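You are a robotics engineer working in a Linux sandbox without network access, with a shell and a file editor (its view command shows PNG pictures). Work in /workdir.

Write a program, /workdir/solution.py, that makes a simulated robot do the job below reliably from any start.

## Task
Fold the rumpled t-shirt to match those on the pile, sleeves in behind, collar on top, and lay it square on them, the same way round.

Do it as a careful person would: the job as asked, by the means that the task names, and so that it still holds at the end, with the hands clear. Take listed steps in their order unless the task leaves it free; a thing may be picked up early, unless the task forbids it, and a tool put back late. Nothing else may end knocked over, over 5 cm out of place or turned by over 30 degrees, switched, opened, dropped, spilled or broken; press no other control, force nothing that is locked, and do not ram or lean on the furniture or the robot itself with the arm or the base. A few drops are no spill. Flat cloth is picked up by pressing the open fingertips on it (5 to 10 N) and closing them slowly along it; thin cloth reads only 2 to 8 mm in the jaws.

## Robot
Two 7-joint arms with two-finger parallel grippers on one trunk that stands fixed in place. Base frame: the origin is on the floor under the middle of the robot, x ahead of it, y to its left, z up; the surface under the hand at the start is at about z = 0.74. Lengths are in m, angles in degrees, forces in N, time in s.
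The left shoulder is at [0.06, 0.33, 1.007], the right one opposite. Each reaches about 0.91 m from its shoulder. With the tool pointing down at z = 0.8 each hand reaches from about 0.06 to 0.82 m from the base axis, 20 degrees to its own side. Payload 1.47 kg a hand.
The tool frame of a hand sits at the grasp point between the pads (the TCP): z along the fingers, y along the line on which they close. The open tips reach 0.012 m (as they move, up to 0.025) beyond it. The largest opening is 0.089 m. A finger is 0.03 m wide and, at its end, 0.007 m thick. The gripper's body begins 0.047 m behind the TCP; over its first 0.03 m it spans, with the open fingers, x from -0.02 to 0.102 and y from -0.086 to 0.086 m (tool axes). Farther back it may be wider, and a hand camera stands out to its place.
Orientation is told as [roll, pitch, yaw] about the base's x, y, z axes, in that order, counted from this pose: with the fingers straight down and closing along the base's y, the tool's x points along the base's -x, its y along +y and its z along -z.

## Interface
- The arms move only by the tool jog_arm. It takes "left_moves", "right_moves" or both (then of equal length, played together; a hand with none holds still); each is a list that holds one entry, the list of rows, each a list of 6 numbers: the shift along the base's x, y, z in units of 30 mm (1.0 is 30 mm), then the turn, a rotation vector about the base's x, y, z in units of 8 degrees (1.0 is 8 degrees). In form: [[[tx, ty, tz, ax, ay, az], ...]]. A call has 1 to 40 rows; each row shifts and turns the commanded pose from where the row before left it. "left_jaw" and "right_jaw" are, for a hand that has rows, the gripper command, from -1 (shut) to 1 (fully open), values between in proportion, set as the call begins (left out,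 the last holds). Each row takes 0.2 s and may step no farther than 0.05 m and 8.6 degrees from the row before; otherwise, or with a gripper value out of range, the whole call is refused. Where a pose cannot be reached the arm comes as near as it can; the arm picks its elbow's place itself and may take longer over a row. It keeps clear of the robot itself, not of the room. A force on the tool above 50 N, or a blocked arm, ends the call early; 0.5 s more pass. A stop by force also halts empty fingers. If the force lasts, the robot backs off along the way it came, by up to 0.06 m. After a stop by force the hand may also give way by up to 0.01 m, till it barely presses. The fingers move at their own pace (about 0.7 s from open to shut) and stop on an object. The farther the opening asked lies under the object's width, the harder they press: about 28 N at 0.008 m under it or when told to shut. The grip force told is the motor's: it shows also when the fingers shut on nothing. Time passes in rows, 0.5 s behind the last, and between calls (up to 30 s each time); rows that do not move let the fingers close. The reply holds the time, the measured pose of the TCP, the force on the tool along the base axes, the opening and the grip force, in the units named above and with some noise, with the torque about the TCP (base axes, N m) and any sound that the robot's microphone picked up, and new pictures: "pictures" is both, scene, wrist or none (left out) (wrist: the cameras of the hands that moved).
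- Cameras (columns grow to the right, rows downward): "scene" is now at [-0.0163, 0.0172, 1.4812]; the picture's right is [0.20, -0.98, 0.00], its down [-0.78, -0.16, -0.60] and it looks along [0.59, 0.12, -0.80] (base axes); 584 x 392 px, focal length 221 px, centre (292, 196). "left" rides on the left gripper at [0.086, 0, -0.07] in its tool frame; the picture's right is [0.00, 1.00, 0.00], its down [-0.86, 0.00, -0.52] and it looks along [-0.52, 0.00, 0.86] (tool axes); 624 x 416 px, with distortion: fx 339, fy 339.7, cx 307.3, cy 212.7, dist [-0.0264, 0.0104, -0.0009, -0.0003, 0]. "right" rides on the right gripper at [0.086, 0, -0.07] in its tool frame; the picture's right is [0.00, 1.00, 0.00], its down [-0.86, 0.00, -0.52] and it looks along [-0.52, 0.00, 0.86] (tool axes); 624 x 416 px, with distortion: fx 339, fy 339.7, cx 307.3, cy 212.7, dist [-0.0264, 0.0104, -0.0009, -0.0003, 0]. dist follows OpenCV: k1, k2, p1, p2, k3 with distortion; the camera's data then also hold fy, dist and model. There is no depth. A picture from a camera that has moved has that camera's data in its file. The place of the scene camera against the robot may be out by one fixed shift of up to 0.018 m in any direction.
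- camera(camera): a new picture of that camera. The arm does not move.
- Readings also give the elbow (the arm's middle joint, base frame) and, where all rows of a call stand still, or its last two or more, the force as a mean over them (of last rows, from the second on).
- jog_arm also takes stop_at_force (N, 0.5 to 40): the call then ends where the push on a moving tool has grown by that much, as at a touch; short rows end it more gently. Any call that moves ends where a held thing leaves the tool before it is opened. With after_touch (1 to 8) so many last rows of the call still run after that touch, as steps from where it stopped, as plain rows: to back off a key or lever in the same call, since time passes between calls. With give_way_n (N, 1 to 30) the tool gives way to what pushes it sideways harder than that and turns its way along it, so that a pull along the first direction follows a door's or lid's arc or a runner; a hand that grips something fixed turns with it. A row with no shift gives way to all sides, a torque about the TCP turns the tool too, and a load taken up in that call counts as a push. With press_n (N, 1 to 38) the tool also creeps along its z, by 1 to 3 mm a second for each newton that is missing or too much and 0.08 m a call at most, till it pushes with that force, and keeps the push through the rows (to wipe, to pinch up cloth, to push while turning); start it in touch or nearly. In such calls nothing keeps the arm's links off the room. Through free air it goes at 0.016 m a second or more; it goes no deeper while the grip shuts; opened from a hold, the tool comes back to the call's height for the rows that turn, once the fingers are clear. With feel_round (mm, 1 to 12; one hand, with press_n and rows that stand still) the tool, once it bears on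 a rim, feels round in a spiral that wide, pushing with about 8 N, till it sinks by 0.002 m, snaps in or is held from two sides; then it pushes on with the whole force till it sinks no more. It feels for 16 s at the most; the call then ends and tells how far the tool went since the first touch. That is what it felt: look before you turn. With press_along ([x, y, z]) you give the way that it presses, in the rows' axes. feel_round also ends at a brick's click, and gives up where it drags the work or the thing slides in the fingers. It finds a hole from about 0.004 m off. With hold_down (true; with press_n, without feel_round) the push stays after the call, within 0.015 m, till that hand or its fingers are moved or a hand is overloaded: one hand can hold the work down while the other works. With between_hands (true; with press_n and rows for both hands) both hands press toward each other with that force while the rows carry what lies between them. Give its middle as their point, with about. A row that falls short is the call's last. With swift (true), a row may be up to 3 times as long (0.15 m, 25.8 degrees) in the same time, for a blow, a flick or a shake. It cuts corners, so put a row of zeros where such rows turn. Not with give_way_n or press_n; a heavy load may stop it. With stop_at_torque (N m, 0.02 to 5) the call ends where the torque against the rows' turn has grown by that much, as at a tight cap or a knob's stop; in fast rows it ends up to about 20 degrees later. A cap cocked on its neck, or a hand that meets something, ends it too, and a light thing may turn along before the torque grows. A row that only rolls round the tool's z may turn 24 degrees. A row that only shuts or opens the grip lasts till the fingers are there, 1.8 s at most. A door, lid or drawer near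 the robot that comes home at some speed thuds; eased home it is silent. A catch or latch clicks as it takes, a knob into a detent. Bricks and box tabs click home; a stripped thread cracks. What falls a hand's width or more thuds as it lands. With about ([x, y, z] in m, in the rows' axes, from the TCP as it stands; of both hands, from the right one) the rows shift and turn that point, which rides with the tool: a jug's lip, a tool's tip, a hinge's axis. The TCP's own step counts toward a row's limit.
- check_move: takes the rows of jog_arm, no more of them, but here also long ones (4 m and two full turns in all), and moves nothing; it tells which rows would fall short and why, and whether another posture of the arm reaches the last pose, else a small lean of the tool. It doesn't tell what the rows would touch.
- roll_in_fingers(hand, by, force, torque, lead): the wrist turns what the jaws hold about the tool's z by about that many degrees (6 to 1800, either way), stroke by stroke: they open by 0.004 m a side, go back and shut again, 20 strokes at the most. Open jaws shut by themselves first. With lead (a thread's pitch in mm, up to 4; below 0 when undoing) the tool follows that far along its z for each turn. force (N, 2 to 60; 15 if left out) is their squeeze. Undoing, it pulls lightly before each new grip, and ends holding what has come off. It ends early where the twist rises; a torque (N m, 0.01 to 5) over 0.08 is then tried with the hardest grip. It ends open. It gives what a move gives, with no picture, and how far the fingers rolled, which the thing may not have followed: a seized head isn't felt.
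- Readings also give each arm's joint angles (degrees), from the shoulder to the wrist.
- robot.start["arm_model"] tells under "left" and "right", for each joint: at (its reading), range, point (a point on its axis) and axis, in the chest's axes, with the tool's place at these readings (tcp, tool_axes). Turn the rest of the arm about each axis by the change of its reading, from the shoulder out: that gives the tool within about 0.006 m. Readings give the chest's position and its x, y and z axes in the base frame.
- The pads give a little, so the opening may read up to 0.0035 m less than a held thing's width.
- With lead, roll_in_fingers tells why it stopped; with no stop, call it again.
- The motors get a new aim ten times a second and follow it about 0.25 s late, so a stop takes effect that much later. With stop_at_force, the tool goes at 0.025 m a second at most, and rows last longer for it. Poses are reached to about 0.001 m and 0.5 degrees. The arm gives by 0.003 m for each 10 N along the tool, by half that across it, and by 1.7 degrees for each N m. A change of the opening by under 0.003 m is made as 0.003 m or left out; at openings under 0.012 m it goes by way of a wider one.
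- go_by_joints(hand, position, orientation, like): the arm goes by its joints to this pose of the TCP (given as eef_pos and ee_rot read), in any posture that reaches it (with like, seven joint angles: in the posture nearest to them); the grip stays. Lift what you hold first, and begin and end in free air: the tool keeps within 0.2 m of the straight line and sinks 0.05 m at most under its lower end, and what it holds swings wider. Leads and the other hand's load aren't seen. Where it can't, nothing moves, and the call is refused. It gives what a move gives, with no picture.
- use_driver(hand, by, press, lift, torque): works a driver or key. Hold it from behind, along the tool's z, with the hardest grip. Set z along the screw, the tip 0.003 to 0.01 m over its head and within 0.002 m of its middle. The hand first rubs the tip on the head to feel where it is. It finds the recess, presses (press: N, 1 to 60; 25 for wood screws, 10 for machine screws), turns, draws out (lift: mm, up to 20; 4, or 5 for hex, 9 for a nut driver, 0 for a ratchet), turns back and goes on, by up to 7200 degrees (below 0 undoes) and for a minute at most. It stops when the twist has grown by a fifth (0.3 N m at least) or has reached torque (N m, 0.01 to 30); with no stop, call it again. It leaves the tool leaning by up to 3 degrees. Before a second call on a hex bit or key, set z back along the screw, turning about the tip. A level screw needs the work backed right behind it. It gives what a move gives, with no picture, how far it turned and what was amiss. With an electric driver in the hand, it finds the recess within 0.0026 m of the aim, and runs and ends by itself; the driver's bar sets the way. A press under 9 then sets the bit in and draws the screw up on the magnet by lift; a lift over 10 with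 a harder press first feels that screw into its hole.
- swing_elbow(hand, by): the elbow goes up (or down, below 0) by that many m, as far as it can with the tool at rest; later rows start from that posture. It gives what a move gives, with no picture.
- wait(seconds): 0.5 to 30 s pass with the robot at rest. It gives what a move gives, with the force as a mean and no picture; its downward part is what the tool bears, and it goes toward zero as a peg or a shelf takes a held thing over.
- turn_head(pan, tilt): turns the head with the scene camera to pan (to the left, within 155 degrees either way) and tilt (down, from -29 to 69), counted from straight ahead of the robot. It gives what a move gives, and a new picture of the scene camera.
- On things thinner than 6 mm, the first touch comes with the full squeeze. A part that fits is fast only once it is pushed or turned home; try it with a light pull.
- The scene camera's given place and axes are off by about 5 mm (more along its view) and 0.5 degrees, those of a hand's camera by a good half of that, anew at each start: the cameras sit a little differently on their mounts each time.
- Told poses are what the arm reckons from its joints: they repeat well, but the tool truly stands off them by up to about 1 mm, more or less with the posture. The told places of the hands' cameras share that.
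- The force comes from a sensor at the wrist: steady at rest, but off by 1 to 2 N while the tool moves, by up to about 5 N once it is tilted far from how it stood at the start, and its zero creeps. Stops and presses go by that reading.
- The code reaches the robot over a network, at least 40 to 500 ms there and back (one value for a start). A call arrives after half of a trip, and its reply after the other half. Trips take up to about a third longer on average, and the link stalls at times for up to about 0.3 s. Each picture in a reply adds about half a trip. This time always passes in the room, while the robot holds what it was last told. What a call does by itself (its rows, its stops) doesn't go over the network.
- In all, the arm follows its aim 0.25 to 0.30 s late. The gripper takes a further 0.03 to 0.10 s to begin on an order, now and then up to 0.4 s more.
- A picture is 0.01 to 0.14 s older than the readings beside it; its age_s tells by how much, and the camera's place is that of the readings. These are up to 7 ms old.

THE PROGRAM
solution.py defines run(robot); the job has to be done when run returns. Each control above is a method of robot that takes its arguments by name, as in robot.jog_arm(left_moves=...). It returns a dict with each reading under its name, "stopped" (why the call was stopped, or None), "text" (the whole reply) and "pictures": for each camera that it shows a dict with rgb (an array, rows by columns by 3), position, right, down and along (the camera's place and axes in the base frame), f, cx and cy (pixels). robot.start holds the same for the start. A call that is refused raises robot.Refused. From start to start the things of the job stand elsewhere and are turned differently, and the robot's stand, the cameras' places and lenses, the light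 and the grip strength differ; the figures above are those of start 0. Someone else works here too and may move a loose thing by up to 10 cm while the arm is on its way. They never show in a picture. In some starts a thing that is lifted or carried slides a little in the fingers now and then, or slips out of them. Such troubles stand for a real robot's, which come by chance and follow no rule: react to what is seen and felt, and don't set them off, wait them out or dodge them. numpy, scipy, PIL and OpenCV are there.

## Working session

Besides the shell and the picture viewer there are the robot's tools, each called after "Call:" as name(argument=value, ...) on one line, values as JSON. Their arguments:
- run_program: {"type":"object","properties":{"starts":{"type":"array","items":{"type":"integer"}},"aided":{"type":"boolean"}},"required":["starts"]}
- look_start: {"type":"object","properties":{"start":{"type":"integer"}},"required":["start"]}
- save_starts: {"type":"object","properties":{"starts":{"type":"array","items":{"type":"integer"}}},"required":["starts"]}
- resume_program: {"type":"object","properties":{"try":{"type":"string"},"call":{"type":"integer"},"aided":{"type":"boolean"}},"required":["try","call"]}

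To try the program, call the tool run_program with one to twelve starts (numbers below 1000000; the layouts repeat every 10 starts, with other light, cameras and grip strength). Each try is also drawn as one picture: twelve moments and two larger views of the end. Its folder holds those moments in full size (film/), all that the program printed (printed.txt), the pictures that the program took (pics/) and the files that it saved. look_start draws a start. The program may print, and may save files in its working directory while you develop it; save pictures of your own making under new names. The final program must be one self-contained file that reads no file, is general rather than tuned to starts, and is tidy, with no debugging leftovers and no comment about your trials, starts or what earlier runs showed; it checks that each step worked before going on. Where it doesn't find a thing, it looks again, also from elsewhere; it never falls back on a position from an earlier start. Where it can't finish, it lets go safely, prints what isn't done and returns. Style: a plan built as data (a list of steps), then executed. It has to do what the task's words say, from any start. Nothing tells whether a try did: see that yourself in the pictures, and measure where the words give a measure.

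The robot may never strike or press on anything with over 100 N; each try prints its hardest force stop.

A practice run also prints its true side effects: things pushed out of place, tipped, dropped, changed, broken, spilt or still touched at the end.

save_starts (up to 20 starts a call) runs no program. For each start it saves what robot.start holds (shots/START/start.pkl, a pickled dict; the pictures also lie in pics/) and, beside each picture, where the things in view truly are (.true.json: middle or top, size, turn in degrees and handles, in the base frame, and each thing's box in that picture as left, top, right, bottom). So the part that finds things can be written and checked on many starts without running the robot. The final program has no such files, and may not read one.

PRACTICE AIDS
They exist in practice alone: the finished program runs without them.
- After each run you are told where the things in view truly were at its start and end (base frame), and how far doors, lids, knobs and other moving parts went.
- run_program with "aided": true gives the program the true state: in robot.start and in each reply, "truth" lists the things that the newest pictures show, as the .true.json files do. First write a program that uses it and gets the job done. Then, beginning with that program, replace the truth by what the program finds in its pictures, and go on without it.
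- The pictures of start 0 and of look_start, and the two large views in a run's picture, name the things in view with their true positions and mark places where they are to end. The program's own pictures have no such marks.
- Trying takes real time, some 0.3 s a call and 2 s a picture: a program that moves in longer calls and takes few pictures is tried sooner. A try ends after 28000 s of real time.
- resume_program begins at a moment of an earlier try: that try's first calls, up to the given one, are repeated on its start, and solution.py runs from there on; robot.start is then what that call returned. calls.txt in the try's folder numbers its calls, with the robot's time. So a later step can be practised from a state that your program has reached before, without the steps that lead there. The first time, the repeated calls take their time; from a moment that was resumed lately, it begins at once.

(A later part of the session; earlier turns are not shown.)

View /workdir/runs/002_start1/pics/000_scene.png

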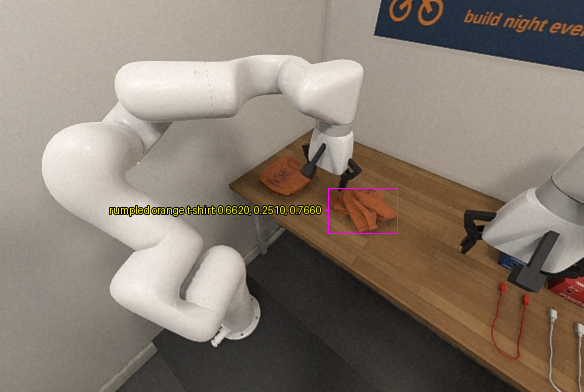

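```bash
cd /workdir; python3 -c "
import json,pickle
for i in range(20):
    seen=set()
    for c in ['scene','left','right']:
      d=json.load(open(f'shots/{i}/pics/000_{c}.true.json'))
      for t in d['things']:
        if t['name'] in seen: continue
        seen.add(t['name'])
        if 'own_corners' in t: print(i,t['centre'],t['own_corners'],t['neck'])
        else: print('    ',{k:v for k,v in t.items() if k!='box'})
"; python3 -c "
import pkgutil
print([m.name for m in pkgutil.iter_modules() if 'site-packages' in str(m.module_finder)])"
```

```text
0 [0.573, 0.05, 0.766] [[0.518, 0.026, 0.746], [0.544, 0.074, 0.742], [0.583, 0.017, 0.741], [0.57, 0.196, 0.747]] [0.612, 0.089, 0.742]
     {'name': 'red plug', 'centre': [0.598, -0.35, 0.746], 'size': [0.013, 0.013, 0.048], 'yaw': -90.0, 'tilt': 90, 'foot_top_z': [0.74, 0.753]}
1 [0.662, 0.251, 0.766] [[0.611, 0.22, 0.746], [0.63, 0.27, 0.742], [0.677, 0.22, 0.741], [0.637, 0.395, 0.747]] [0.695, 0.295, 0.742]
2 [0.518, 0.03, 0.766] [[0.46, 0.019, 0.746], [0.494, 0.059, 0.742], [0.521, -0.004, 0.741], [0.545, 0.174, 0.747]] [0.565, 0.06, 0.742]
     {'name': 'red plug', 'centre': [0.498, -0.35, 0.746], 'size': [0.013, 0.013, 0.048], 'yaw': -90.0, 'tilt': 90, 'foot_top_z': [0.74, 0.753]}
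     {'name': 'folded orange t-shirt', 'centre': [0.454, 0.507, 0.771], 'size': [0.215, 0.244, 0.021], 'yaw': -89.0, 'tilt': 0, 'foot_top_z': [0.761, 0.781]}
3 [0.525, 0.011, 0.766] [[0.471, -0.014, 0.746], [0.495, 0.034, 0.742], [0.536, -0.022, 0.741], [0.517, 0.157, 0.747]] [0.563, 0.051, 0.742]
     {'name': 'folded orange t-shirt', 'centre': [0.454, 0.407, 0.771], 'size': [0.215, 0.244, 0.021], 'yaw': -89.0, 'tilt': 0, 'foot_top_z': [0.761, 0.781]}
     {'name': 'red plug', 'centre': [0.498, -0.45, 0.746], 'size': [0.013, 0.013, 0.048], 'yaw': -90.0, 'tilt': 90, 'foot_top_z': [0.74, 0.753]}
4 [0.633, 0.122, 0.766] [[0.581, 0.092, 0.746], [0.601, 0.142, 0.742], [0.647, 0.09, 0.741], [0.613, 0.267, 0.747]] [0.667, 0.165, 0.742]
     {'name': 'red plug', 'centre': [0.598, -0.35, 0.746], 'size': [0.013, 0.013, 0.048], 'yaw': -90.0, 'tilt': 90, 'foot_top_z': [0.74, 0.753]}
     {'name': 'folded orange t-shirt', 'centre': [0.554, 0.507, 0.771], 'size': [0.215, 0.244, 0.021], 'yaw': -89.0, 'tilt': 0, 'foot_top_z': [0.761, 0.781]}
5 [0.476, -0.044, 0.766] [[0.417, -0.043, 0.746], [0.459, -0.011, 0.742], [0.472, -0.079, 0.741], [0.534, 0.09, 0.747]] [0.528, -0.025, 0.742]
     {'name': 'folded orange t-shirt', 'centre': [0.504, 0.357, 0.771], 'size': [0.215, 0.244, 0.021], 'yaw': -89.0, 'tilt': 0, 'foot_top_z': [0.761, 0.781]}
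6 [0.624, 0.22, 0.766] [[0.583, 0.176, 0.746], [0.588, 0.23, 0.742], [0.646, 0.193, 0.741], [0.563, 0.353, 0.747]] [0.645, 0.271, 0.742]
     {'name': 'folded orange t-shirt', 'centre': [0.555, 0.607, 0.771], 'size': [0.215, 0.244, 0.021], 'yaw': -89.0, 'tilt': 0, 'foot_top_z': [0.761, 0.781]}
     {'name': 'red plug', 'centre': [0.598, -0.25, 0.746], 'size': [0.013, 0.013, 0.048], 'yaw': -90.0, 'tilt': 90, 'foot_top_z': [0.74, 0.753]}
7 [0.564, 0.233, 0.766] [[0.506, 0.22, 0.746], [0.54, 0.261, 0.742], [0.568, 0.198, 0.741], [0.59, 0.376, 0.747]] [0.61, 0.263, 0.742]
     {'name': 'red plug', 'centre': [0.548, -0.25, 0.746], 'size': [0.013, 0.013, 0.048], 'yaw': -90.0, 'tilt': 90, 'foot_top_z': [0.74, 0.753]}
8 [0.574, 0.21, 0.766] [[0.532, 0.168, 0.746], [0.539, 0.222, 0.742], [0.596, 0.183, 0.741], [0.519, 0.345, 0.747]] [0.597, 0.26, 0.742]
     {'name': 'red plug', 'centre': [0.548, -0.25, 0.746], 'size': [0.013, 0.013, 0.048], 'yaw': -90.0, 'tilt': 90, 'foot_top_z': [0.74, 0.753]}
     {'name': 'folded orange t-shirt', 'centre': [0.505, 0.607, 0.771], 'size': [0.215, 0.244, 0.021], 'yaw': -89.0, 'tilt': 0, 'foot_top_z': [0.761, 0.781]}
9 [0.473, -0.092, 0.766] [[0.42, -0.121, 0.746], [0.442, -0.071, 0.742], [0.486, -0.125, 0.741], [0.457, 0.053, 0.747]] [0.508, -0.051, 0.742]
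     {'name': 'folded orange t-shirt', 'centre': [0.404, 0.357, 0.771], 'size': [0.215, 0.244, 0.021], 'yaw': -89.0, 'tilt': 0, 'foot_top_z': [0.761, 0.781]}
     {'name': 'red plug', 'centre': [0.448, -0.5, 0.746], 'size': [0.013, 0.013, 0.048], 'yaw': -90.0, 'tilt': 90, 'foot_top_z': [0.74, 0.753]}
10 [0.573, 0.05, 0.766] [[0.518, 0.026, 0.746], [0.544, 0.074, 0.742], [0.583, 0.017, 0.741], [0.57, 0.196, 0.747]] [0.612, 0.089, 0.742]
     {'name': 'red plug', 'centre': [0.598, -0.35, 0.746], 'size': [0.013, 0.013, 0.048], 'yaw': -90.0, 'tilt': 90, 'foot_top_z': [0.74, 0.753]}
     {'name': 'folded orange t-shirt', 'centre': [0.555, 0.507, 0.771], 'size': [0.215, 0.244, 0.021], 'yaw': -89.0, 'tilt': 0, 'foot_top_z': [0.761, 0.781]}
11 [0.662, 0.251, 0.766] [[0.611, 0.22, 0.746], [0.63, 0.27, 0.742], [0.677, 0.22, 0.741], [0.637, 0.395, 0.747]] [0.695, 0.295, 0.742]
     {'name': 'folded orange t-shirt', 'centre': [0.604, 0.607, 0.771], 'size': [0.215, 0.244, 0.021], 'yaw': -89.0, 'tilt': 0, 'foot_top_z': [0.761, 0.781]}
     {'name': 'red plug', 'centre': [0.648, -0.25, 0.746], 'size': [0.013, 0.013, 0.048], 'yaw': -90.0, 'tilt': 90, 'foot_top_z': [0.74, 0.753]}
12 [0.518, 0.03, 0.766] [[0.46, 0.018, 0.746], [0.494, 0.059, 0.742], [0.521, -0.004, 0.741], [0.545, 0.174, 0.747]] [0.565, 0.06, 0.742]
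     {'name': 'red plug', 'centre': [0.498, -0.35, 0.746], 'size': [0.013, 0.013, 0.048], 'yaw': -90.0, 'tilt': 90, 'foot_top_z': [0.74, 0.753]}
     {'name': 'folded orange t-shirt', 'centre': [0.455, 0.507, 0.771], 'size': [0.215, 0.244, 0.021], 'yaw': -89.0, 'tilt': 0, 'foot_top_z': [0.761, 0.781]}
13 [0.525, 0.011, 0.766] [[0.471, -0.014, 0.746], [0.495, 0.034, 0.742], [0.536, -0.022, 0.741], [0.517, 0.157, 0.747]] [0.563, 0.051, 0.742]
     {'name': 'red plug', 'centre': [0.498, -0.45, 0.746], 'size': [0.013, 0.013, 0.048], 'yaw': -90.0, 'tilt': 90, 'foot_top_z': [0.74, 0.753]}
     {'name': 'folded orange t-shirt', 'centre': [0.455, 0.407, 0.771], 'size': [0.215, 0.244, 0.021], 'yaw': -89.0, 'tilt': 0, 'foot_top_z': [0.761, 0.781]}
14 [0.633, 0.122, 0.766] [[0.581, 0.092, 0.746], [0.601, 0.142, 0.742], [0.647, 0.09, 0.741], [0.613, 0.267, 0.747]] [0.667, 0.165, 0.742]
     {'name': 'folded orange t-shirt', 'centre': [0.554, 0.507, 0.771], 'size': [0.215, 0.244, 0.021], 'yaw': -89.0, 'tilt': 0, 'foot_top_z': [0.761, 0.781]}
15 [0.476, -0.044, 0.766] [[0.417, -0.043, 0.746], [0.459, -0.011, 0.742], [0.472, -0.079, 0.741], [0.534, 0.09, 0.747]] [0.528, -0.025, 0.742]
     {'name': 'folded orange t-shirt', 'centre': [0.504, 0.357, 0.771], 'size': [0.215, 0.244, 0.021], 'yaw': -89.0, 'tilt': 0, 'foot_top_z': [0.761, 0.781]}
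16 [0.623, 0.22, 0.766] [[0.583, 0.176, 0.746], [0.588, 0.23, 0.742], [0.646, 0.193, 0.741], [0.563, 0.353, 0.747]] [0.644, 0.271, 0.742]
     {'name': 'folded orange t-shirt', 'centre': [0.554, 0.607, 0.771], 'size': [0.215, 0.244, 0.021], 'yaw': -89.0, 'tilt': 0, 'foot_top_z': [0.761, 0.781]}
     {'name': 'red plug', 'centre': [0.598, -0.25, 0.746], 'size': [0.013, 0.013, 0.048], 'yaw': -90.0, 'tilt': 90, 'foot_top_z': [0.74, 0.753]}
17 [0.564, 0.232, 0.766] [[0.506, 0.22, 0.746], [0.54, 0.261, 0.742], [0.568, 0.198, 0.741], [0.59, 0.376, 0.747]] [0.61, 0.262, 0.742]
     {'name': 'red plug', 'centre': [0.548, -0.25, 0.746], 'size': [0.013, 0.013, 0.048], 'yaw': -90.0, 'tilt': 90, 'foot_top_z': [0.74, 0.753]}
18 [0.574, 0.211, 0.766] [[0.532, 0.169, 0.746], [0.539, 0.222, 0.742], [0.596, 0.183, 0.741], [0.519, 0.346, 0.747]] [0.597, 0.261, 0.742]
     {'name': 'folded orange t-shirt', 'centre': [0.504, 0.607, 0.771], 'size': [0.215, 0.244, 0.021], 'yaw': -89.0, 'tilt': 0, 'foot_top_z': [0.761, 0.781]}
     {'name': 'red plug', 'centre': [0.548, -0.25, 0.746], 'size': [0.013, 0.013, 0.048], 'yaw': -90.0, 'tilt': 90, 'foot_top_z': [0.74, 0.753]}
19 [0.473, -0.092, 0.766] [[0.42, -0.121, 0.746], [0.442, -0.071, 0.742], [0.486, -0.125, 0.741], [0.457, 0.053, 0.747]] [0.508, -0.051, 0.742]
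     {'name': 'folded orange t-shirt', 'centre': [0.404, 0.357, 0.771], 'size': [0.215, 0.244, 0.021], 'yaw': -89.0, 'tilt': 0, 'foot_top_z': [0.761, 0.781]}
     {'name': 'red plug', 'centre': [0.448, -0.5, 0.746], 'size': [0.013, 0.013, 0.048], 'yaw': -90.0, 'tilt': 90, 'foot_top_z': [0.74, 0.753]}
['OpenGL', 'PIL', 'absl', 'etils', 'fsspec', 'glfw', 'importlib_resources', 'mujoco', 'numpy', 'scipy', 'typing_extensions', 'zipp']
```

```bash
mkdir -p /workdir/dev; cd /workdir/dev; cat > lib0.py <<'EOF'
import math, time, pickle
import numpy as np, cv2
from scipy.spatial.transform import Rotation as Rot, Slerp

R0 = np.array([[-1.,0,0],[0,1,0],[0,0,-1]])
HANDS=("left","right")
def ori(yaw=0,pitch=0,roll=0):
    return Rot.from_euler("xyz",[roll,pitch,yaw],degrees=True)

class Rig:
    def __init__(s,robot):
        s.r=robot; s.last=robot.start; s.n=0
    def pos(s,h): return np.array(s.last[h+"_eef_pos"],float)
    def rot(s,h): return Rot.from_euler("xyz",s.last[h+"_ee_rot"],degrees=True)
    def call(s,name,**k):
        t=time.time()
        o=getattr(s.r,name)(**k); s.n+=1
        if "left_eef_pos" in o: s.last=o
        l=s.last
        print(s.n,name,"t",l["time"],"real %.1f"%(time.time()-t),"stop",o.get("stopped"),*[f"|{h[0]} {l[h+'_eef_pos']} {l[h+'_ee_rot']} F{l[h+'_wrist_force']} o{l[h+'_opening']} g{l[h+'_gripper_force']}" for h in HANDS],flush=True)
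        for t in o.get("truth",[]) or []:
            if isinstance(t,dict) and "own_corners" in t: print("   truth",t)
        return o
    def path(s,paths,step=0.04,turn=8.,jaws=None,hold=0,**k):
        """paths: hand -> list of (pos, Rotation or None)"""
        cur={h:(s.pos(h),s.rot(h)) for h in paths}; rows={h:[] for h in paths}
        for i in range(len(next(iter(paths.values())))):
            d={}
            for h in paths:
                p,r=paths[h][i]; p=cur[h][0] if p is None else np.array(p,float); r=cur[h][1] if r is None else r
                d[h]=(p-cur[h][0],(r*cur[h][1].inv()).as_rotvec(degrees=True)); cur[h]=(p,r)
            n=max(1,*[math.ceil(max(np.linalg.norm(a)/step,np.linalg.norm(b)/turn)) for a,b in d.values()])
            for h in paths: rows[h]+=[[*(d[h][0]/n/0.03),*(d[h][1]/n/8)]]*n
        for h in paths: rows[h]+=[[0.]*6]*hold
        N=len(next(iter(rows.values())))
        for a in range(0,N,40):
            kk={h+"_moves":[[[float(x) for x in r] for r in rows[h][a:a+40]]] for h in paths}
            for h,j in (jaws or {}).items(): kk[h+"_jaw"]=j
            kk.update(k)
            if a+40<N: kk.pop("pictures",None)
            o=s.call("jog_arm",**kk)
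            if o["stopped"]: break
        return o
    def go(s,h,p,r=None,jaw=None,**k):
        return s.path({h:[(p,r)]},jaws=None if jaw is None else {h:jaw},**k)
    def still(s,hands,n,jaw=None,**k):
        kk={h+"_moves":[[[0.]*6]*n] for h in hands}
        if jaw is not None: kk.update({h+"_jaw":jaw for h in hands})
        return s.call("jog_arm",**kk,**k)
EOF
cat > p1.py <<'EOF'
def run(robot):
    g=Rig(robot)
    print(robot.start.get("truth"))
    g.path({"left":[((0.36,0.45,1.2),ori(20))],"right":[((0.47,0.05,1.15),ori(0,31))]},pictures="both")
    o=g.go("right",(0.50,0.05,0.93),ori(0,31),pictures="wrist")
    print(o["text"])
    g.go("right",(0.58,-0.05,0.86),ori(0),pictures="wrist")
    o=g.go("right",(0.58,-0.05,0.745),stop_at_force=6)
    print(o["text"])
    g.still(["right"],5,jaw=-1,pictures="wrist")
    g.call("turn_head",pan=5,tilt=40)
    g.go("right",(0.55,0.0,1.35),pictures="both")
    g.call("wait",seconds=2)
    g.call("camera",camera="scene")
EOF
cat lib0.py p1.py > ../solution.py
```

```text
(no output)
```

Call:
run_program(starts=[0], aided=true)

```text
start 0: the program ran to its end; ended at 26 s after 9 calls; force stops 0; side effects: club tee is still touched; picture: runs/003_start0/film.png
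truly, at the start (base frame, m): rumpled orange t-shirt middle [0.573, 0.05, 0.766], its own corners (two of the hem, then the upper outer ends) [[0.518, 0.026, 0.746], [0.544, 0.074, 0.742], [0.583, 0.017, 0.741], [0.57, 0.196, 0.747]], the middle of its top edge [0.612, 0.089, 0.742], 20% lying open; red plug middle [0.598, -0.35, 0.746], turned -90.0 degrees
truly, at the end (base frame, m): rumpled orange t-shirt middle [0.552, -0.011, 0.963], its own corners (two of the hem, then the upper outer ends) [[0.481, -0.008, 0.822], [0.517, -0.089, 1.007], [0.581, -0.075, 0.973], [0.588, 0.052, 0.741]], the middle of its top edge [0.576, -0.095, 0.868], 13% lying open
[0.573, 0.037, 0.761], 'corners': [[0.443, 0.007, 0.751], [0.56, -0.061, 0.746], [0.688, 0.079, 0.745], [0.56, 0.196, 0.748]], 'top_z': 0.817, 'own_corners': [[0.515, 0.025, 0.746], [0.545, 0.072, 0.742], [0.583, 0.017, 0.741], [0.572, 0.193, 0.748]], 'lies_open': 0.21, 'neck': [0.613, 0.085, 0.742]}
6 turn_head t 18.1 real 14.0 stop None |l [0.3557, 0.3843, 1.1766] [-0.1, 0.0, 15.0] F[0.2, 0.1, -0.1] o0.0887 g0.0 |r [0.582, -0.0478, 0.7733] [0.6, -0.2, 0.3] F[0.3, 1.7, 8.8] o0.0068 g21.0
   truth {'name': 'rumpled orange t-shirt', 'centre': [0.573, 0.037, 0.761], 'corners': [[0.443, 0.007, 0.751], [0.56, -0.061, 0.746], [0.688, 0.079, 0.745], [0.56, 0.196, 0.748]], 'top_z': 0.817, 'own_corners': [[0.515, 0.025, 0.746], [0.545, 0.072, 0.742], [0.583, 0.017, 0.741], [0.572, 0.193, 0.748]], 'lies_open': 0.21, 'neck': [0.613, 0.085, 0.742]}
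7 jog_arm t 21.8 real 24.9 stop None |l [0.3559, 0.3844, 1.1766] [-0.1, 0.0, 15.0] F[0.2, 0.2, 0.1] o0.0887 g0.1 |r [0.5574, -0.0194, 1.1605] [0.2, 0.0, 0.2] F[0.1, -0.2, -0.2] o0.0065 g19.8
   truth {'name': 'rumpled orange t-shirt', 'centre': [0.553, -0.011, 0.963], 'corners': [[0.468, 0.016, 0.91], [0.553, -0.125, 0.851], [0.62, 0.009, 0.964], [0.574, 0.105, 0.879]], 'top_z': 1.165, 'own_corners': [[0.483, -0.006, 0.822], [0.518, -0.088, 1.007], [0.583, -0.074, 0.973], [0.588, 0.052, 0.741]], 'lies_open': 0.13, 'neck': [0.578, -0.094, 0.869]}
8 wait t 25.2 real 12.0 stop None |l [0.3559, 0.3843, 1.1766] [-0.1, 0.0, 15.0] F[0.3, 0.4, 0.2] o0.0887 g0.1 |r [0.5576, -0.0192, 1.1602] [0.2, 0.0, 0.2] F[0.4, 0.2, -0.5] o0.0065 g19.8
   truth {'name': 'rumpled orange t-shirt', 'centre': [0.552, -0.011, 0.963], 'corners': [[0.468, 0.019, 0.909], [0.548, -0.125, 0.85], [0.62, 0.007, 0.963], [0.577, 0.102, 0.878]], 'top_z': 1.165, 'own_corners': [[0.483, -0.004, 0.822], [0.517, -0.089, 1.007], [0.581, -0.075, 0.973], [0.588, 0.052, 0.741]], 'lies_open': 0.13, 'neck': [0.575, -0.095, 0.868]}
9 camera t 25.2 real 2.2 stop None |l [0.3559, 0.3843, 1.1766] [-0.1, 0.0, 15.0] F[0.3, 0.4, 0.2] o0.0887 g0.1 |r [0.5576, -0.0192, 1.1602] [0.2, 0.0, 0.2] F[0.4, 0.2, -0.5] o0.0065 g19.8
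   truth {'name': 'rumpled orange t-shirt', 'centre': [0.553, -0.011, 0.963], 'corners': [[0.472, 0.013, 0.917], [0.549, -0.125, 0.85], [0.622, 0.076, 0.818], [0.577, 0.103, 0.878]], 'top_z': 1.165, 'own_corners': [[0.485, -0.002, 0.822], [0.517, -0.088, 1.007], [0.581, -0.075, 0.973], [0.588, 0.052, 0.741]], 'lies_open': 0.13, 'neck': [0.575, -0.094, 0.868]}
```

```bash
cd /workdir; ls runs runs/*
```

```text
runs:
002_start1
003_start0

runs/002_start1:
pics

runs/003_start0:
calls.txt
film
film.png
pics
printed.txt
solution.py
```

```bash
cd /workdir/runs/003_start0; cat calls.txt; grep -v truth printed.txt | cut -c1-330; ls pics film
```

```text
1 2.4 s jog_arm
2 5.2 s jog_arm
3 7.2 s jog_arm
4 12.7 s jog_arm
5 16.3 s jog_arm
6 18.1 s turn_head
7 21.8 s jog_arm
8 25.2 s wait
9 25.7 s camera
[{'name': 'rumpled orange t-shirt', 'centre': [0.573, 0.05, 0.766], 'corners': [[0.449, 0.016, 0.745], [0.581, -0.083, 0.77], [0.687, 0.086, 0.743], [0.558, 0.199, 0.748]], 'top_z': 0.82, 'own_corners': [[0.518, 0.026, 0.746], [0.544, 0.074, 0.742], [0.583, 0.017, 0.741], [0.57, 0.196, 0.747]], 'lies_open': 0.2, 'neck': [0.612, 
1 jog_arm t 2.4 real 3.5 stop None |l [0.356, 0.3845, 1.1767] [-0.1, 0.0, 15.0] F[0.2, 0.3, 0.1] o0.0887 g0.1 |r [0.474, 0.0077, 1.119] [0.1, 22.1, -0.2] F[-0.8, 0.3, -0.3] o0.0887 g0.0
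2 jog_arm t 5.2 real 2.7 stop None |l [0.3558, 0.3843, 1.1766] [-0.1, 0.0, 14.9] F[0.3, 0.4, 0.1] o0.0887 g0.1 |r [0.4997, 0.0508, 0.9303] [-0.2, 31.1, 0.1] F[-1.1, -0.5, -0.6] o0.0887 g0.1
time: 5.2
left_eef_pos: [0.3558, 0.3843, 1.1766]
left_ee_rot: [-0.1, 0.0, 14.9]
left_wrist_force: [0.3, 0.4, 0.1]
left_torque: [-0.05, 0.04, 0.0]
left_opening: 0.0887
left_gripper_force: 0.1
left_joint angles: [41.6, -37.7, -29.9, 108.7, -18.3, 104.4, -152.6]
left_elbow: [-0.03, 0.445, 1.267]
right_eef_pos: [0.4997, 0.0508, 0.9303]
right_ee_rot: [-0.2, 31.1, 0.1]
right_wrist_force: [-1.1, -0.5, -0.6]
right_torque: [0.05, -0.1, -0.03]
right_opening: 0.0887
right_gripper_force: 0.1
right_joint angles: [28.6, 53.4, 11.2, 44.6, 9.6, 107.7, -141.9]
right_elbow: [0.288, -0.194, 1.14]
right joints allow a turn about the tool's z of: [330.0, -40.0]
chest position: [-0.0001, -0.0001, 1.0071]
chest axes: [[1.0, 0.0, 0.0], [0.0, 1.0, 0.0], [0.0, 0.0, 1.0]]
head pan, tilt: [11.3, 52.8]
3 jog_arm t 7.2 real 1.6 stop None |l [0.3559, 0.3843, 1.1766] [-0.1, 0.0, 15.0] F[0.1, 0.4, 0.0] o0.0887 g0.1 |r [0.5799, -0.0494, 0.8601] [0.3, 0.4, 0.2] F[-0.3, 0.1, 0.1] o0.0887 g0.0
4 jog_arm t 12.7 real 18.6 stop stopped in row 3 (right hand): the force on the tool changed by as much as was asked; the commanded pose now lies on the row's line, as far along as the tool got |l [0.3558, 0.3843, 1.1766] [-0.1, 0.0, 14.9] F[0.3, 0.5, 0.0] o0.0887 g0.0 |r [0.5805, -0.0502, 0.7684] [0.5, 0.2, 0.1] F[-0.1, -0.1, 3
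time: 12.7
left_eef_pos: [0.3558, 0.3843, 1.1766]
left_ee_rot: [-0.1, 0.0, 14.9]
left_wrist_force: [0.3, 0.5, 0.0]
left_torque: [-0.07, 0.05, 0.0]
left_opening: 0.0887
left_gripper_force: 0.0
left_joint angles: [41.7, -37.7, -29.9, 108.6, -18.3, 104.4, -152.6]
left_elbow: [-0.03, 0.445, 1.267]
right_eef_pos: [0.5805, -0.0502, 0.7684]
right_ee_rot: [0.5, 0.2, 0.1]
right_wrist_force: [-0.1, -0.1, 3.2]
right_torque: [0.1, -0.03, -0.02]
right_opening: 0.0896
right_gripper_force: 1.1
right_joint angles: [25.6, 37.7, 2.9, 98.2, -1.8, 44.1, -150.9]
right_elbow: [0.2578, -0.232, 1.207]
right joints allow a turn about the tool's z of: [360.0, -50.0]
chest position: [-0.0002, -0.0001, 1.0071]
chest axes: [[1.0, 0.0, 0.0001], [0.0, 1.0, 0.0], [-0.0001, 0.0, 1.0]]
head pan, tilt: [11.3, 52.8]
stopped in row 3 (right hand): the force on the tool changed by as much as was asked; the commanded pose now lies on the row's line, as far along as the tool got
5 jog_arm t 16.3 real 27.0 stop None |l [0.3557, 0.3843, 1.1766] [-0.1, 0.0, 14.9] F[0.1, 0.1, -0.2] o0.0887 g0.1 |r [0.582, -0.0478, 0.7733] [0.6, -0.2, 0.3] F[0.0, 1.9, 8.7] o0.0068 g21.5
6 turn_head t 18.1 real 14.0 stop None |l [0.3557, 0.3843, 1.1766] [-0.1, 0.0, 15.0] F[0.2, 0.1, -0.1] o0.0887 g0.0 |r [0.582, -0.0478, 0.7733] [0.6, -0.2, 0.3] F[0.3, 1.7, 8.8] o0.0068 g21.0
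7 jog_arm t 21.8 real 24.9 stop None |l [0.3559, 0.3844, 1.1766] [-0.1, 0.0, 15.0] F[0.2, 0.2, 0.1] o0.0887 g0.1 |r [0.5574, -0.0194, 1.1605] [0.2, 0.0, 0.2] F[0.1, -0.2, -0.2] o0.0065 g19.8
8 wait t 25.2 real 12.0 stop None |l [0.3559, 0.3843, 1.1766] [-0.1, 0.0, 15.0] F[0.3, 0.4, 0.2] o0.0887 g0.1 |r [0.5576, -0.0192, 1.1602] [0.2, 0.0, 0.2] F[0.4, 0.2, -0.5] o0.0065 g19.8
9 camera t 25.2 real 2.2 stop None |l [0.3559, 0.3843, 1.1766] [-0.1, 0.0, 15.0] F[0.3, 0.4, 0.2] o0.0887 g0.1 |r [0.5576, -0.0192, 1.1602] [0.2, 0.0, 0.2] F[0.4, 0.2, -0.5] o0.0065 g19.8
film:
00_0s.png
01_2s.png
02_2s.png
03_13s.png
04_13s.png
05_18s.png
06_18s.png
07_22s.png
08_22s.png
09_26s.png
10_26s.png
11_26s.png

pics:
000_left.json
000_left.png
000_right.json
000_right.png
000_scene.json
000_scene.png
001_left.json
001_left.png
001_right.json
001_right.png
001_scene.json
001_scene.png
002_right.json
002_right.png
003_right.json
003_right.png
006_right.json
006_right.png
007_scene.json
007_scene.png
008_right.json
008_right.png
008_scene.json
008_scene.png
010_scene.json
010_scene.png
```

View /workdir/runs/003_start0/film.png

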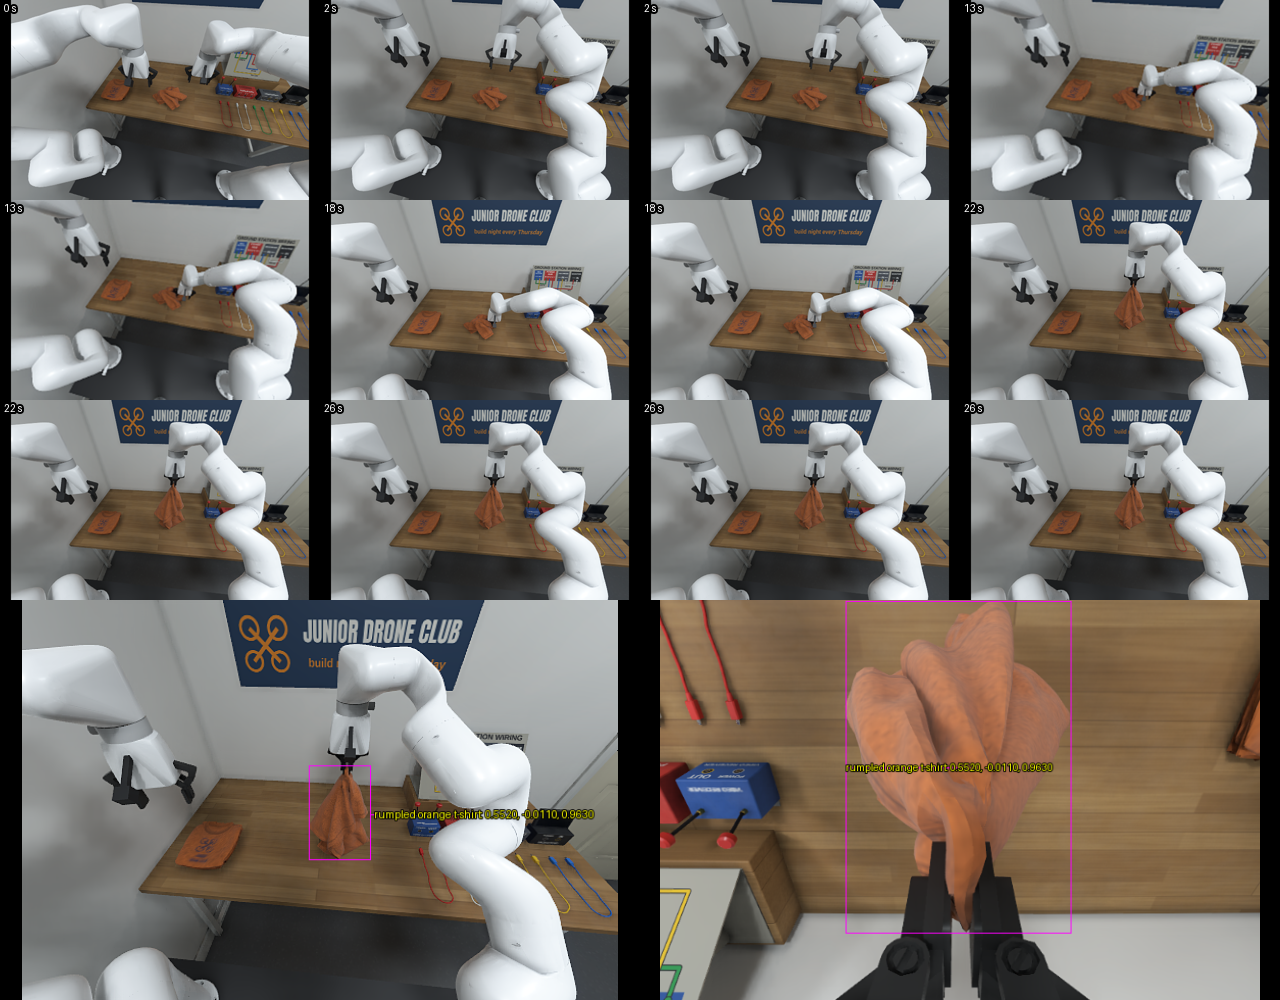

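```bash
cd /workdir/runs/003_start0/pics; cat > /workdir/dev/mont.py <<'EOF'
import sys,numpy as np,cv2
def mont(files,out,cols=3,scale=1.0):
    ims=[]
    for f in files:
        im=cv2.imread(f) if isinstance(f,str) else f
        if im is None: continue
        im=cv2.resize(im,None,fx=scale,fy=scale,interpolation=cv2.INTER_AREA if scale<1 else cv2.INTER_CUBIC)
        if isinstance(f,str): cv2.putText(im,"/".join(f.split('/')[-3:]).replace('/pics','').replace('.png','')[-40:],(3,12),0,0.42,(255,255,255),1)
        ims.append(im)
    h=max(i.shape[0] for i in ims); w=max(i.shape[1] for i in ims)
    rows=(len(ims)+cols-1)//cols
    M=np.zeros((rows*h,cols*w,3),np.uint8)
    for k,i in enumerate(ims): M[k//cols*h:k//cols*h+i.shape[0],k%cols*w:k%cols*w+i.shape[1]]=i
    cv2.imwrite(out,M)
if __name__=="__main__":
    mont(sys.argv[4:],sys.argv[1],int(sys.argv[2]),float(sys.argv[3]))
EOF
python3 /workdir/dev/mont.py /tmp/m.png 2 1.2 001_left.png 002_right.png 003_right.png 006_right.png; cat 002_right.json
```

```text
{"position": [0.4618, 0.0522, 1.0346], "right": [-0.0025, 1.0, -0.0006], "down": [1.0, 0.0026, 0.0], "along": [-0.0, -0.0006, -1.0], "f": 339.0, "cx": 307.3, "cy": 212.7, "fy": 339.7, "dist": [-0.0264, 0.0104, -0.0009, -0.0003, 0], "model": "radial", "age_s": 0.033}
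```

View /tmp/m.png

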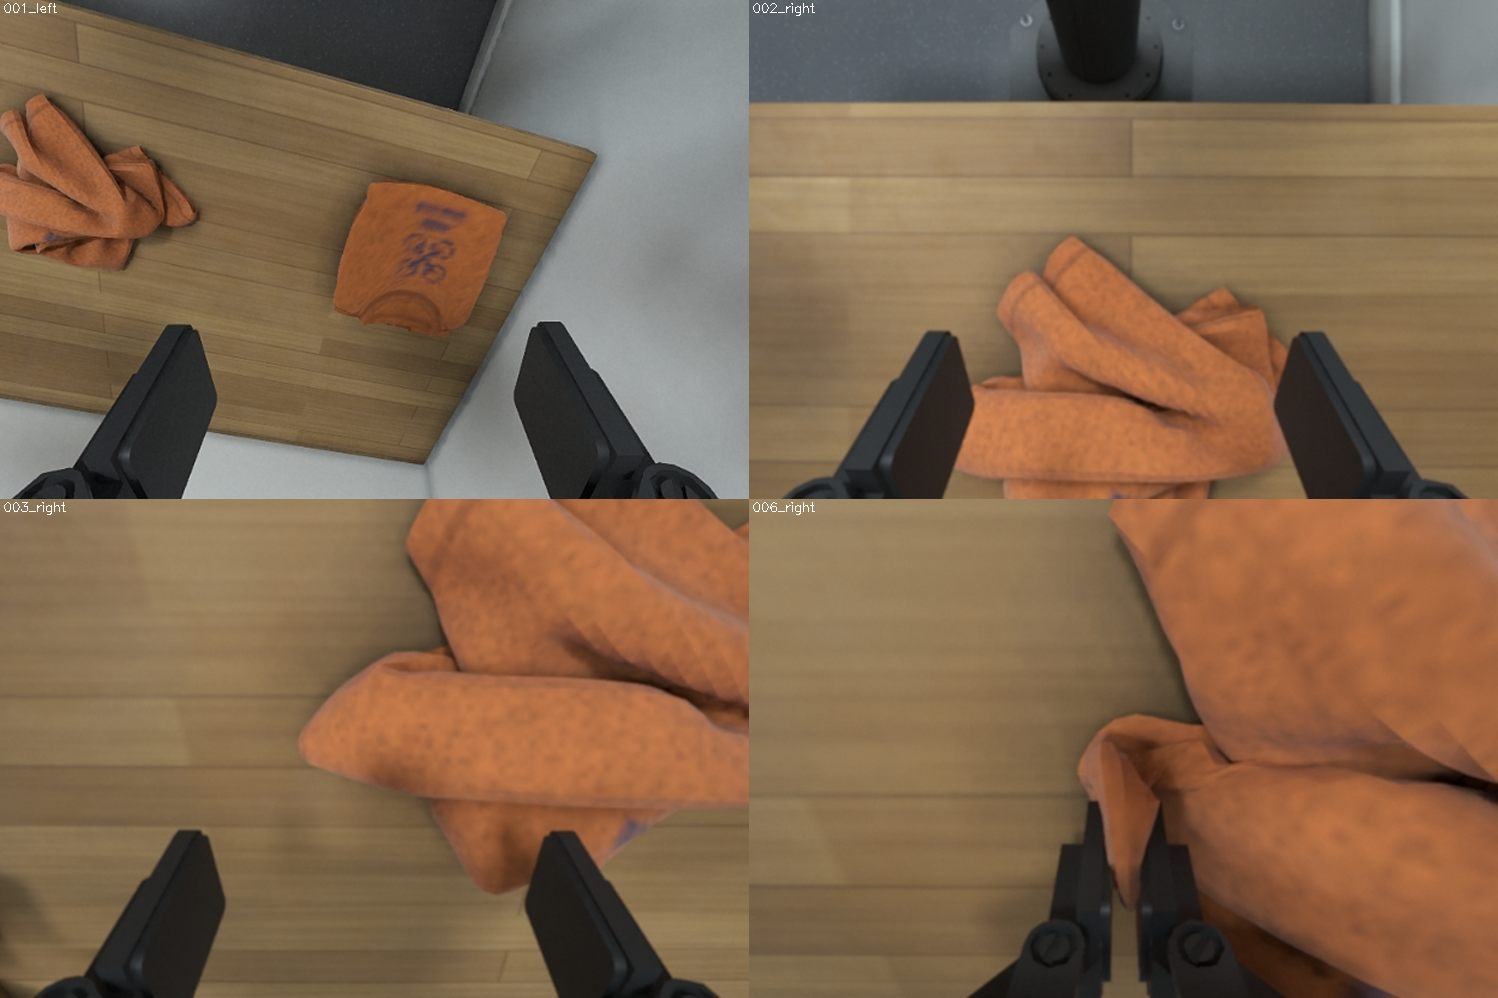

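```bash
cd /workdir/dev; cat > vis0.py <<'EOF'
import numpy as np, cv2, json
def load(f):
    c=json.load(open(f.replace('.png','.json')))
    for k in ('position','right','down','along'): c[k]=np.array(c[k])
    c['rgb']=cv2.imread(f)[:,:,::-1].copy()
    return c
def project(c,P):
    d=np.asarray(P,float)-c['position']
    z=d@c['along']; z=np.where(z>1e-3,z,np.nan)
    x=d@c['right']/z; y=d@c['down']/z
    if c.get('dist') is not None:
        k1,k2,p1,p2,k3=c['dist']; r=x*x+y*y; s=1+k1*r+k2*r*r+k3*r**3
        x,y=x*s+2*p1*x*y+p2*(r+2*x*x), y*s+p1*(r+2*y*y)+2*p2*x*y
    return np.stack([c['f']*x+c['cx'],c.get('fy',c['f'])*y+c['cy']],-1)
def ortho(c,z=0.742,x=(0.15,1.05),y=(-0.55,0.8),res=0.002):
    X,Y=np.meshgrid(np.arange(x[1],x[0],-res),np.arange(y[1],y[0],-res),indexing='ij')
    uv=np.nan_to_num(project(c,np.stack([X,Y,np.full_like(X,z)],-1)),nan=-9).astype(np.float32)
    return cv2.remap(c['rgb'],uv[...,0],uv[...,1],cv2.INTER_LINEAR)
def grid(im,x,y,res):
    im=im.copy()
    for v in np.arange(-1,1.2,0.1):
        r=int(round((x[1]-v)/res)); c=int(round((y[1]-v)/res))
        if 0<=r<im.shape[0]: im[r,::4]=255; cv2.putText(im,"%.1f"%v,(0,r),0,0.35,(255,255,0),1)
        if 0<=c<im.shape[1]: im[::4,c]=255; cv2.putText(im,"%.1f"%v,(c,10),0,0.35,(255,255,0),1)
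    return im
EOF
python3 -c "
from vis0 import *
c=load('../runs/003_start0/pics/001_left.png')
a=grid(ortho(c),(0.15,1.05),(-0.55,0.8),0.002)
c=load('../shots/6/pics/000_left.png')
b=grid(ortho(c,0.78,(0.35,0.8),(0.35,0.8),0.001),(0.35,0.8),(0.35,0.8),0.001)
c=load('../shots/9/pics/000_scene.png')
d=grid(ortho(c),(0.15,1.05),(-0.55,0.8),0.002)
cv2.imwrite('/tmp/m.png',np.hstack([a[:450],b[:450],d[:450]])[:,:,::-1])
import pickle
for i in (0,10,1,11): 
    s=pickle.load(open(f'../shots/{i}/start.pkl','rb')); print(s['left_eef_pos'],s['right_eef_pos'],s['pictures']['left']['f'],s['pictures']['scene']['f'],s['head pan, tilt'])
"
```

```text
[0.3453, 0.1854, 1.107] [0.4837, -0.1004, 1.0396] 339.0 221.1 [11.3, 52.8]
[0.4178, 0.2002, 1.0461] [0.4452, -0.1255, 1.0119] 339.0 233.8 [-1.3, 52.5]
[0.4153, 0.3019, 1.0502] [0.3838, -0.0785, 1.0916] 339.0 230.5 [40.0, 46.1]
[0.4171, 0.3995, 1.0168] [0.458, -0.0657, 1.0123] 339.0 255.6 [15.5, 47.3]
```

View /tmp/m.png

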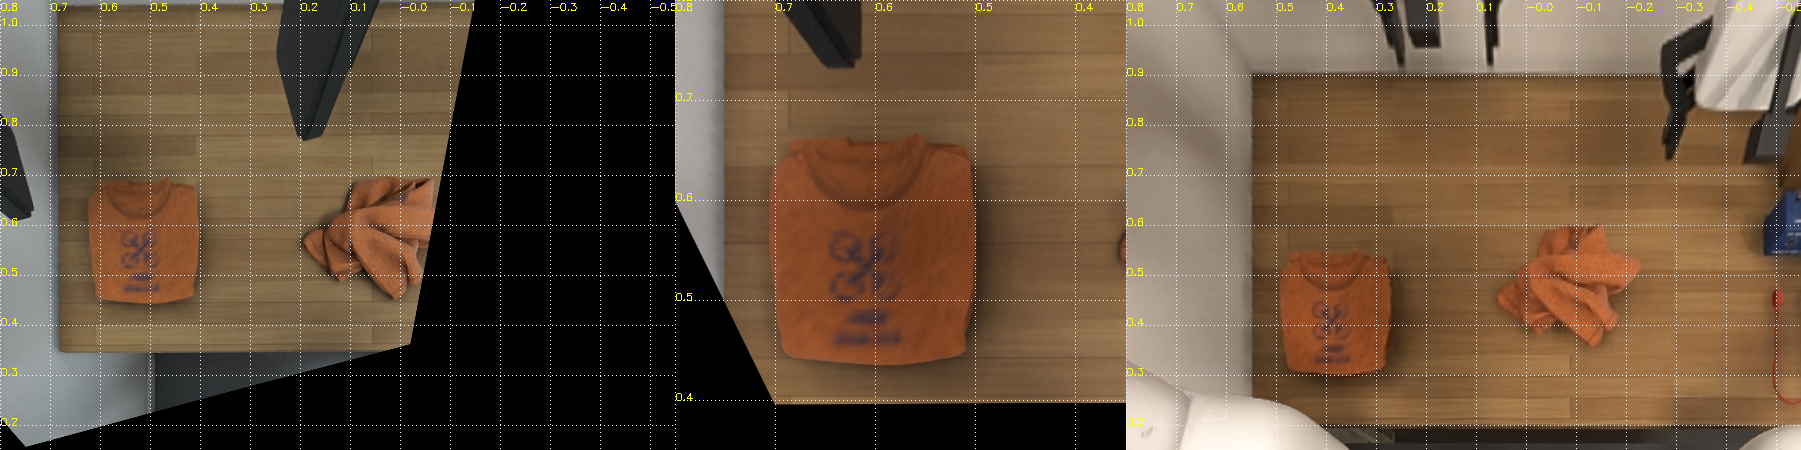

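```bash
cd /workdir/dev; cat >> lib0.py <<'EOF'

TZ=0.74
SH={"left":np.array([0.06,0.33,1.007]),"right":np.array([0.06,-0.33,1.007])}
SG={"left":1,"right":-1}
def other(h): return "left" if h=="right" else "right"
def lean(h,p,yaw,tilt):
    d=np.array(p)[:2]-SH[h][:2]; d/=np.linalg.norm(d)
    return Rot.from_rotvec(np.array([d[1],-d[0],0])*tilt,degrees=True)*ori(yaw)
def stretch(h,p,r):
    z=r.apply([0,0,-1.]); d=np.array(p)-0.247*z-SH[h]; a=d@z
    return math.hypot(a,np.linalg.norm(d-a*z)-0.076)
def reach(h,p,yaw,lim=0.625,t0=0):
    for t in range(t0,91,3):
        r=lean(h,p,yaw,t)
        if stretch(h,p,r)<lim: break
    return r
def jaw_of(w): return w/0.089*2-1
def tshirt(g):
    t=[t for t in g.last.get("truth",[]) if "own_corners" in t]
    return t[0] if t else None
def pinch(g,h,xy,r,w=0.05,z0=0.80,pics="none"):
    g.path({h:[((*xy,max(0.87,z0)),r),((*xy,z0),r)]},jaws={h:jaw_of(w)},pictures=pics)
    g.go(h,(*xy,0.745),r,stop_at_force=5)
    return g.still([h],5,jaw=-1,press_n=6,pictures="wrist")
EOF
cat > p2.py <<'EOF'
def yaw_for(h,a):
    # closing axis direction a (deg, base) -> yaw in the hand's range
    y=(a-90)%180
    return y if h=="left" else y-180
def run(robot):
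    g=Rig(robot)
    g.call("turn_head",pan=0,tilt=45)
    t=tshirt(g); c=np.array(t["own_corners"][3]); m=np.array(t["centre"])
    d=(m-c)[:2]; d/=np.linalg.norm(d); a=math.degrees(math.atan2(d[1],d[0]))
    g.path({"right":[((0.36,-0.38,1.1),ori(-60))],"left":[((0.45,0.3,1.0),ori(60))]})
    xy=c[:2]+0.02*d
    yw=yaw_for("left",a+90)
    pinch(g,"left",xy,ori(yw),z0=0.79,pics="wrist")
    p1=(xy[0]-0.03,xy[1]-0.05,1.0); p2=(0.5,0.0,1.44)
    g.path({"left":[(p1,reach("left",p1,yw)),(p2,reach("left",p2,yw))]},hold=3,pictures="scene")
    g.go("right",(0.36,-0.30,1.05),lean("right",(0.36,-0.30),50-180,0)*ori(0),pictures="none") if False else None
    p3=(0.5,0.32,1.12)
    g.path({"left":[(p3,reach("left",p3,yw))]},pictures="scene")
    g.go("right",(0.5,-0.1,1.05),ori(-30),pictures="both")
    t=tshirt(g); C=np.array(t["own_corners"]); k=int(np.argmin(C[:2,1])); c=C[k]
    d=(np.array(t["centre"])-c)[:2]; d/=np.linalg.norm(d); a=math.degrees(math.atan2(d[1],d[0]))
    yr=yaw_for("right",a+90); xy=c[:2]+0.02*d
    pinch(g,"right",xy,ori(yr),z0=0.785,pics="wrist")
    p1=(0.5,-0.15,1.1); p2=(0.5,0.38,1.1)
    g.path({"right":[(p1,reach("right",p1,yr))],"left":[(p2,reach("left",p2,yw))]},hold=3,pictures="both")
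    p1=(0.5,-0.15,1.3); p2=(0.5,0.38,1.3)
    g.path({"right":[(p1,reach("right",p1,yr))],"left":[(p2,reach("left",p2,yw))]},hold=3,pictures="both")
    g.still(["left"],3,jaw=1)
    p2=(0.5,-0.05,1.44)
    g.path({"right":[(p2,reach("right",p2,yr))],"left":[((0.36,0.38,1.1),ori(60))]},hold=5,pictures="both")
    p1=(0.5,-0.25,0.82)
    g.path({"right":[(p1,reach("right",p1,yr))]},pictures="scene")
    g.go("left",(0.45,0.1,1.15),ori(30),pictures="both")
EOF
cat lib0.py p2.py > ../solution.py
```

```text
(no output)
```

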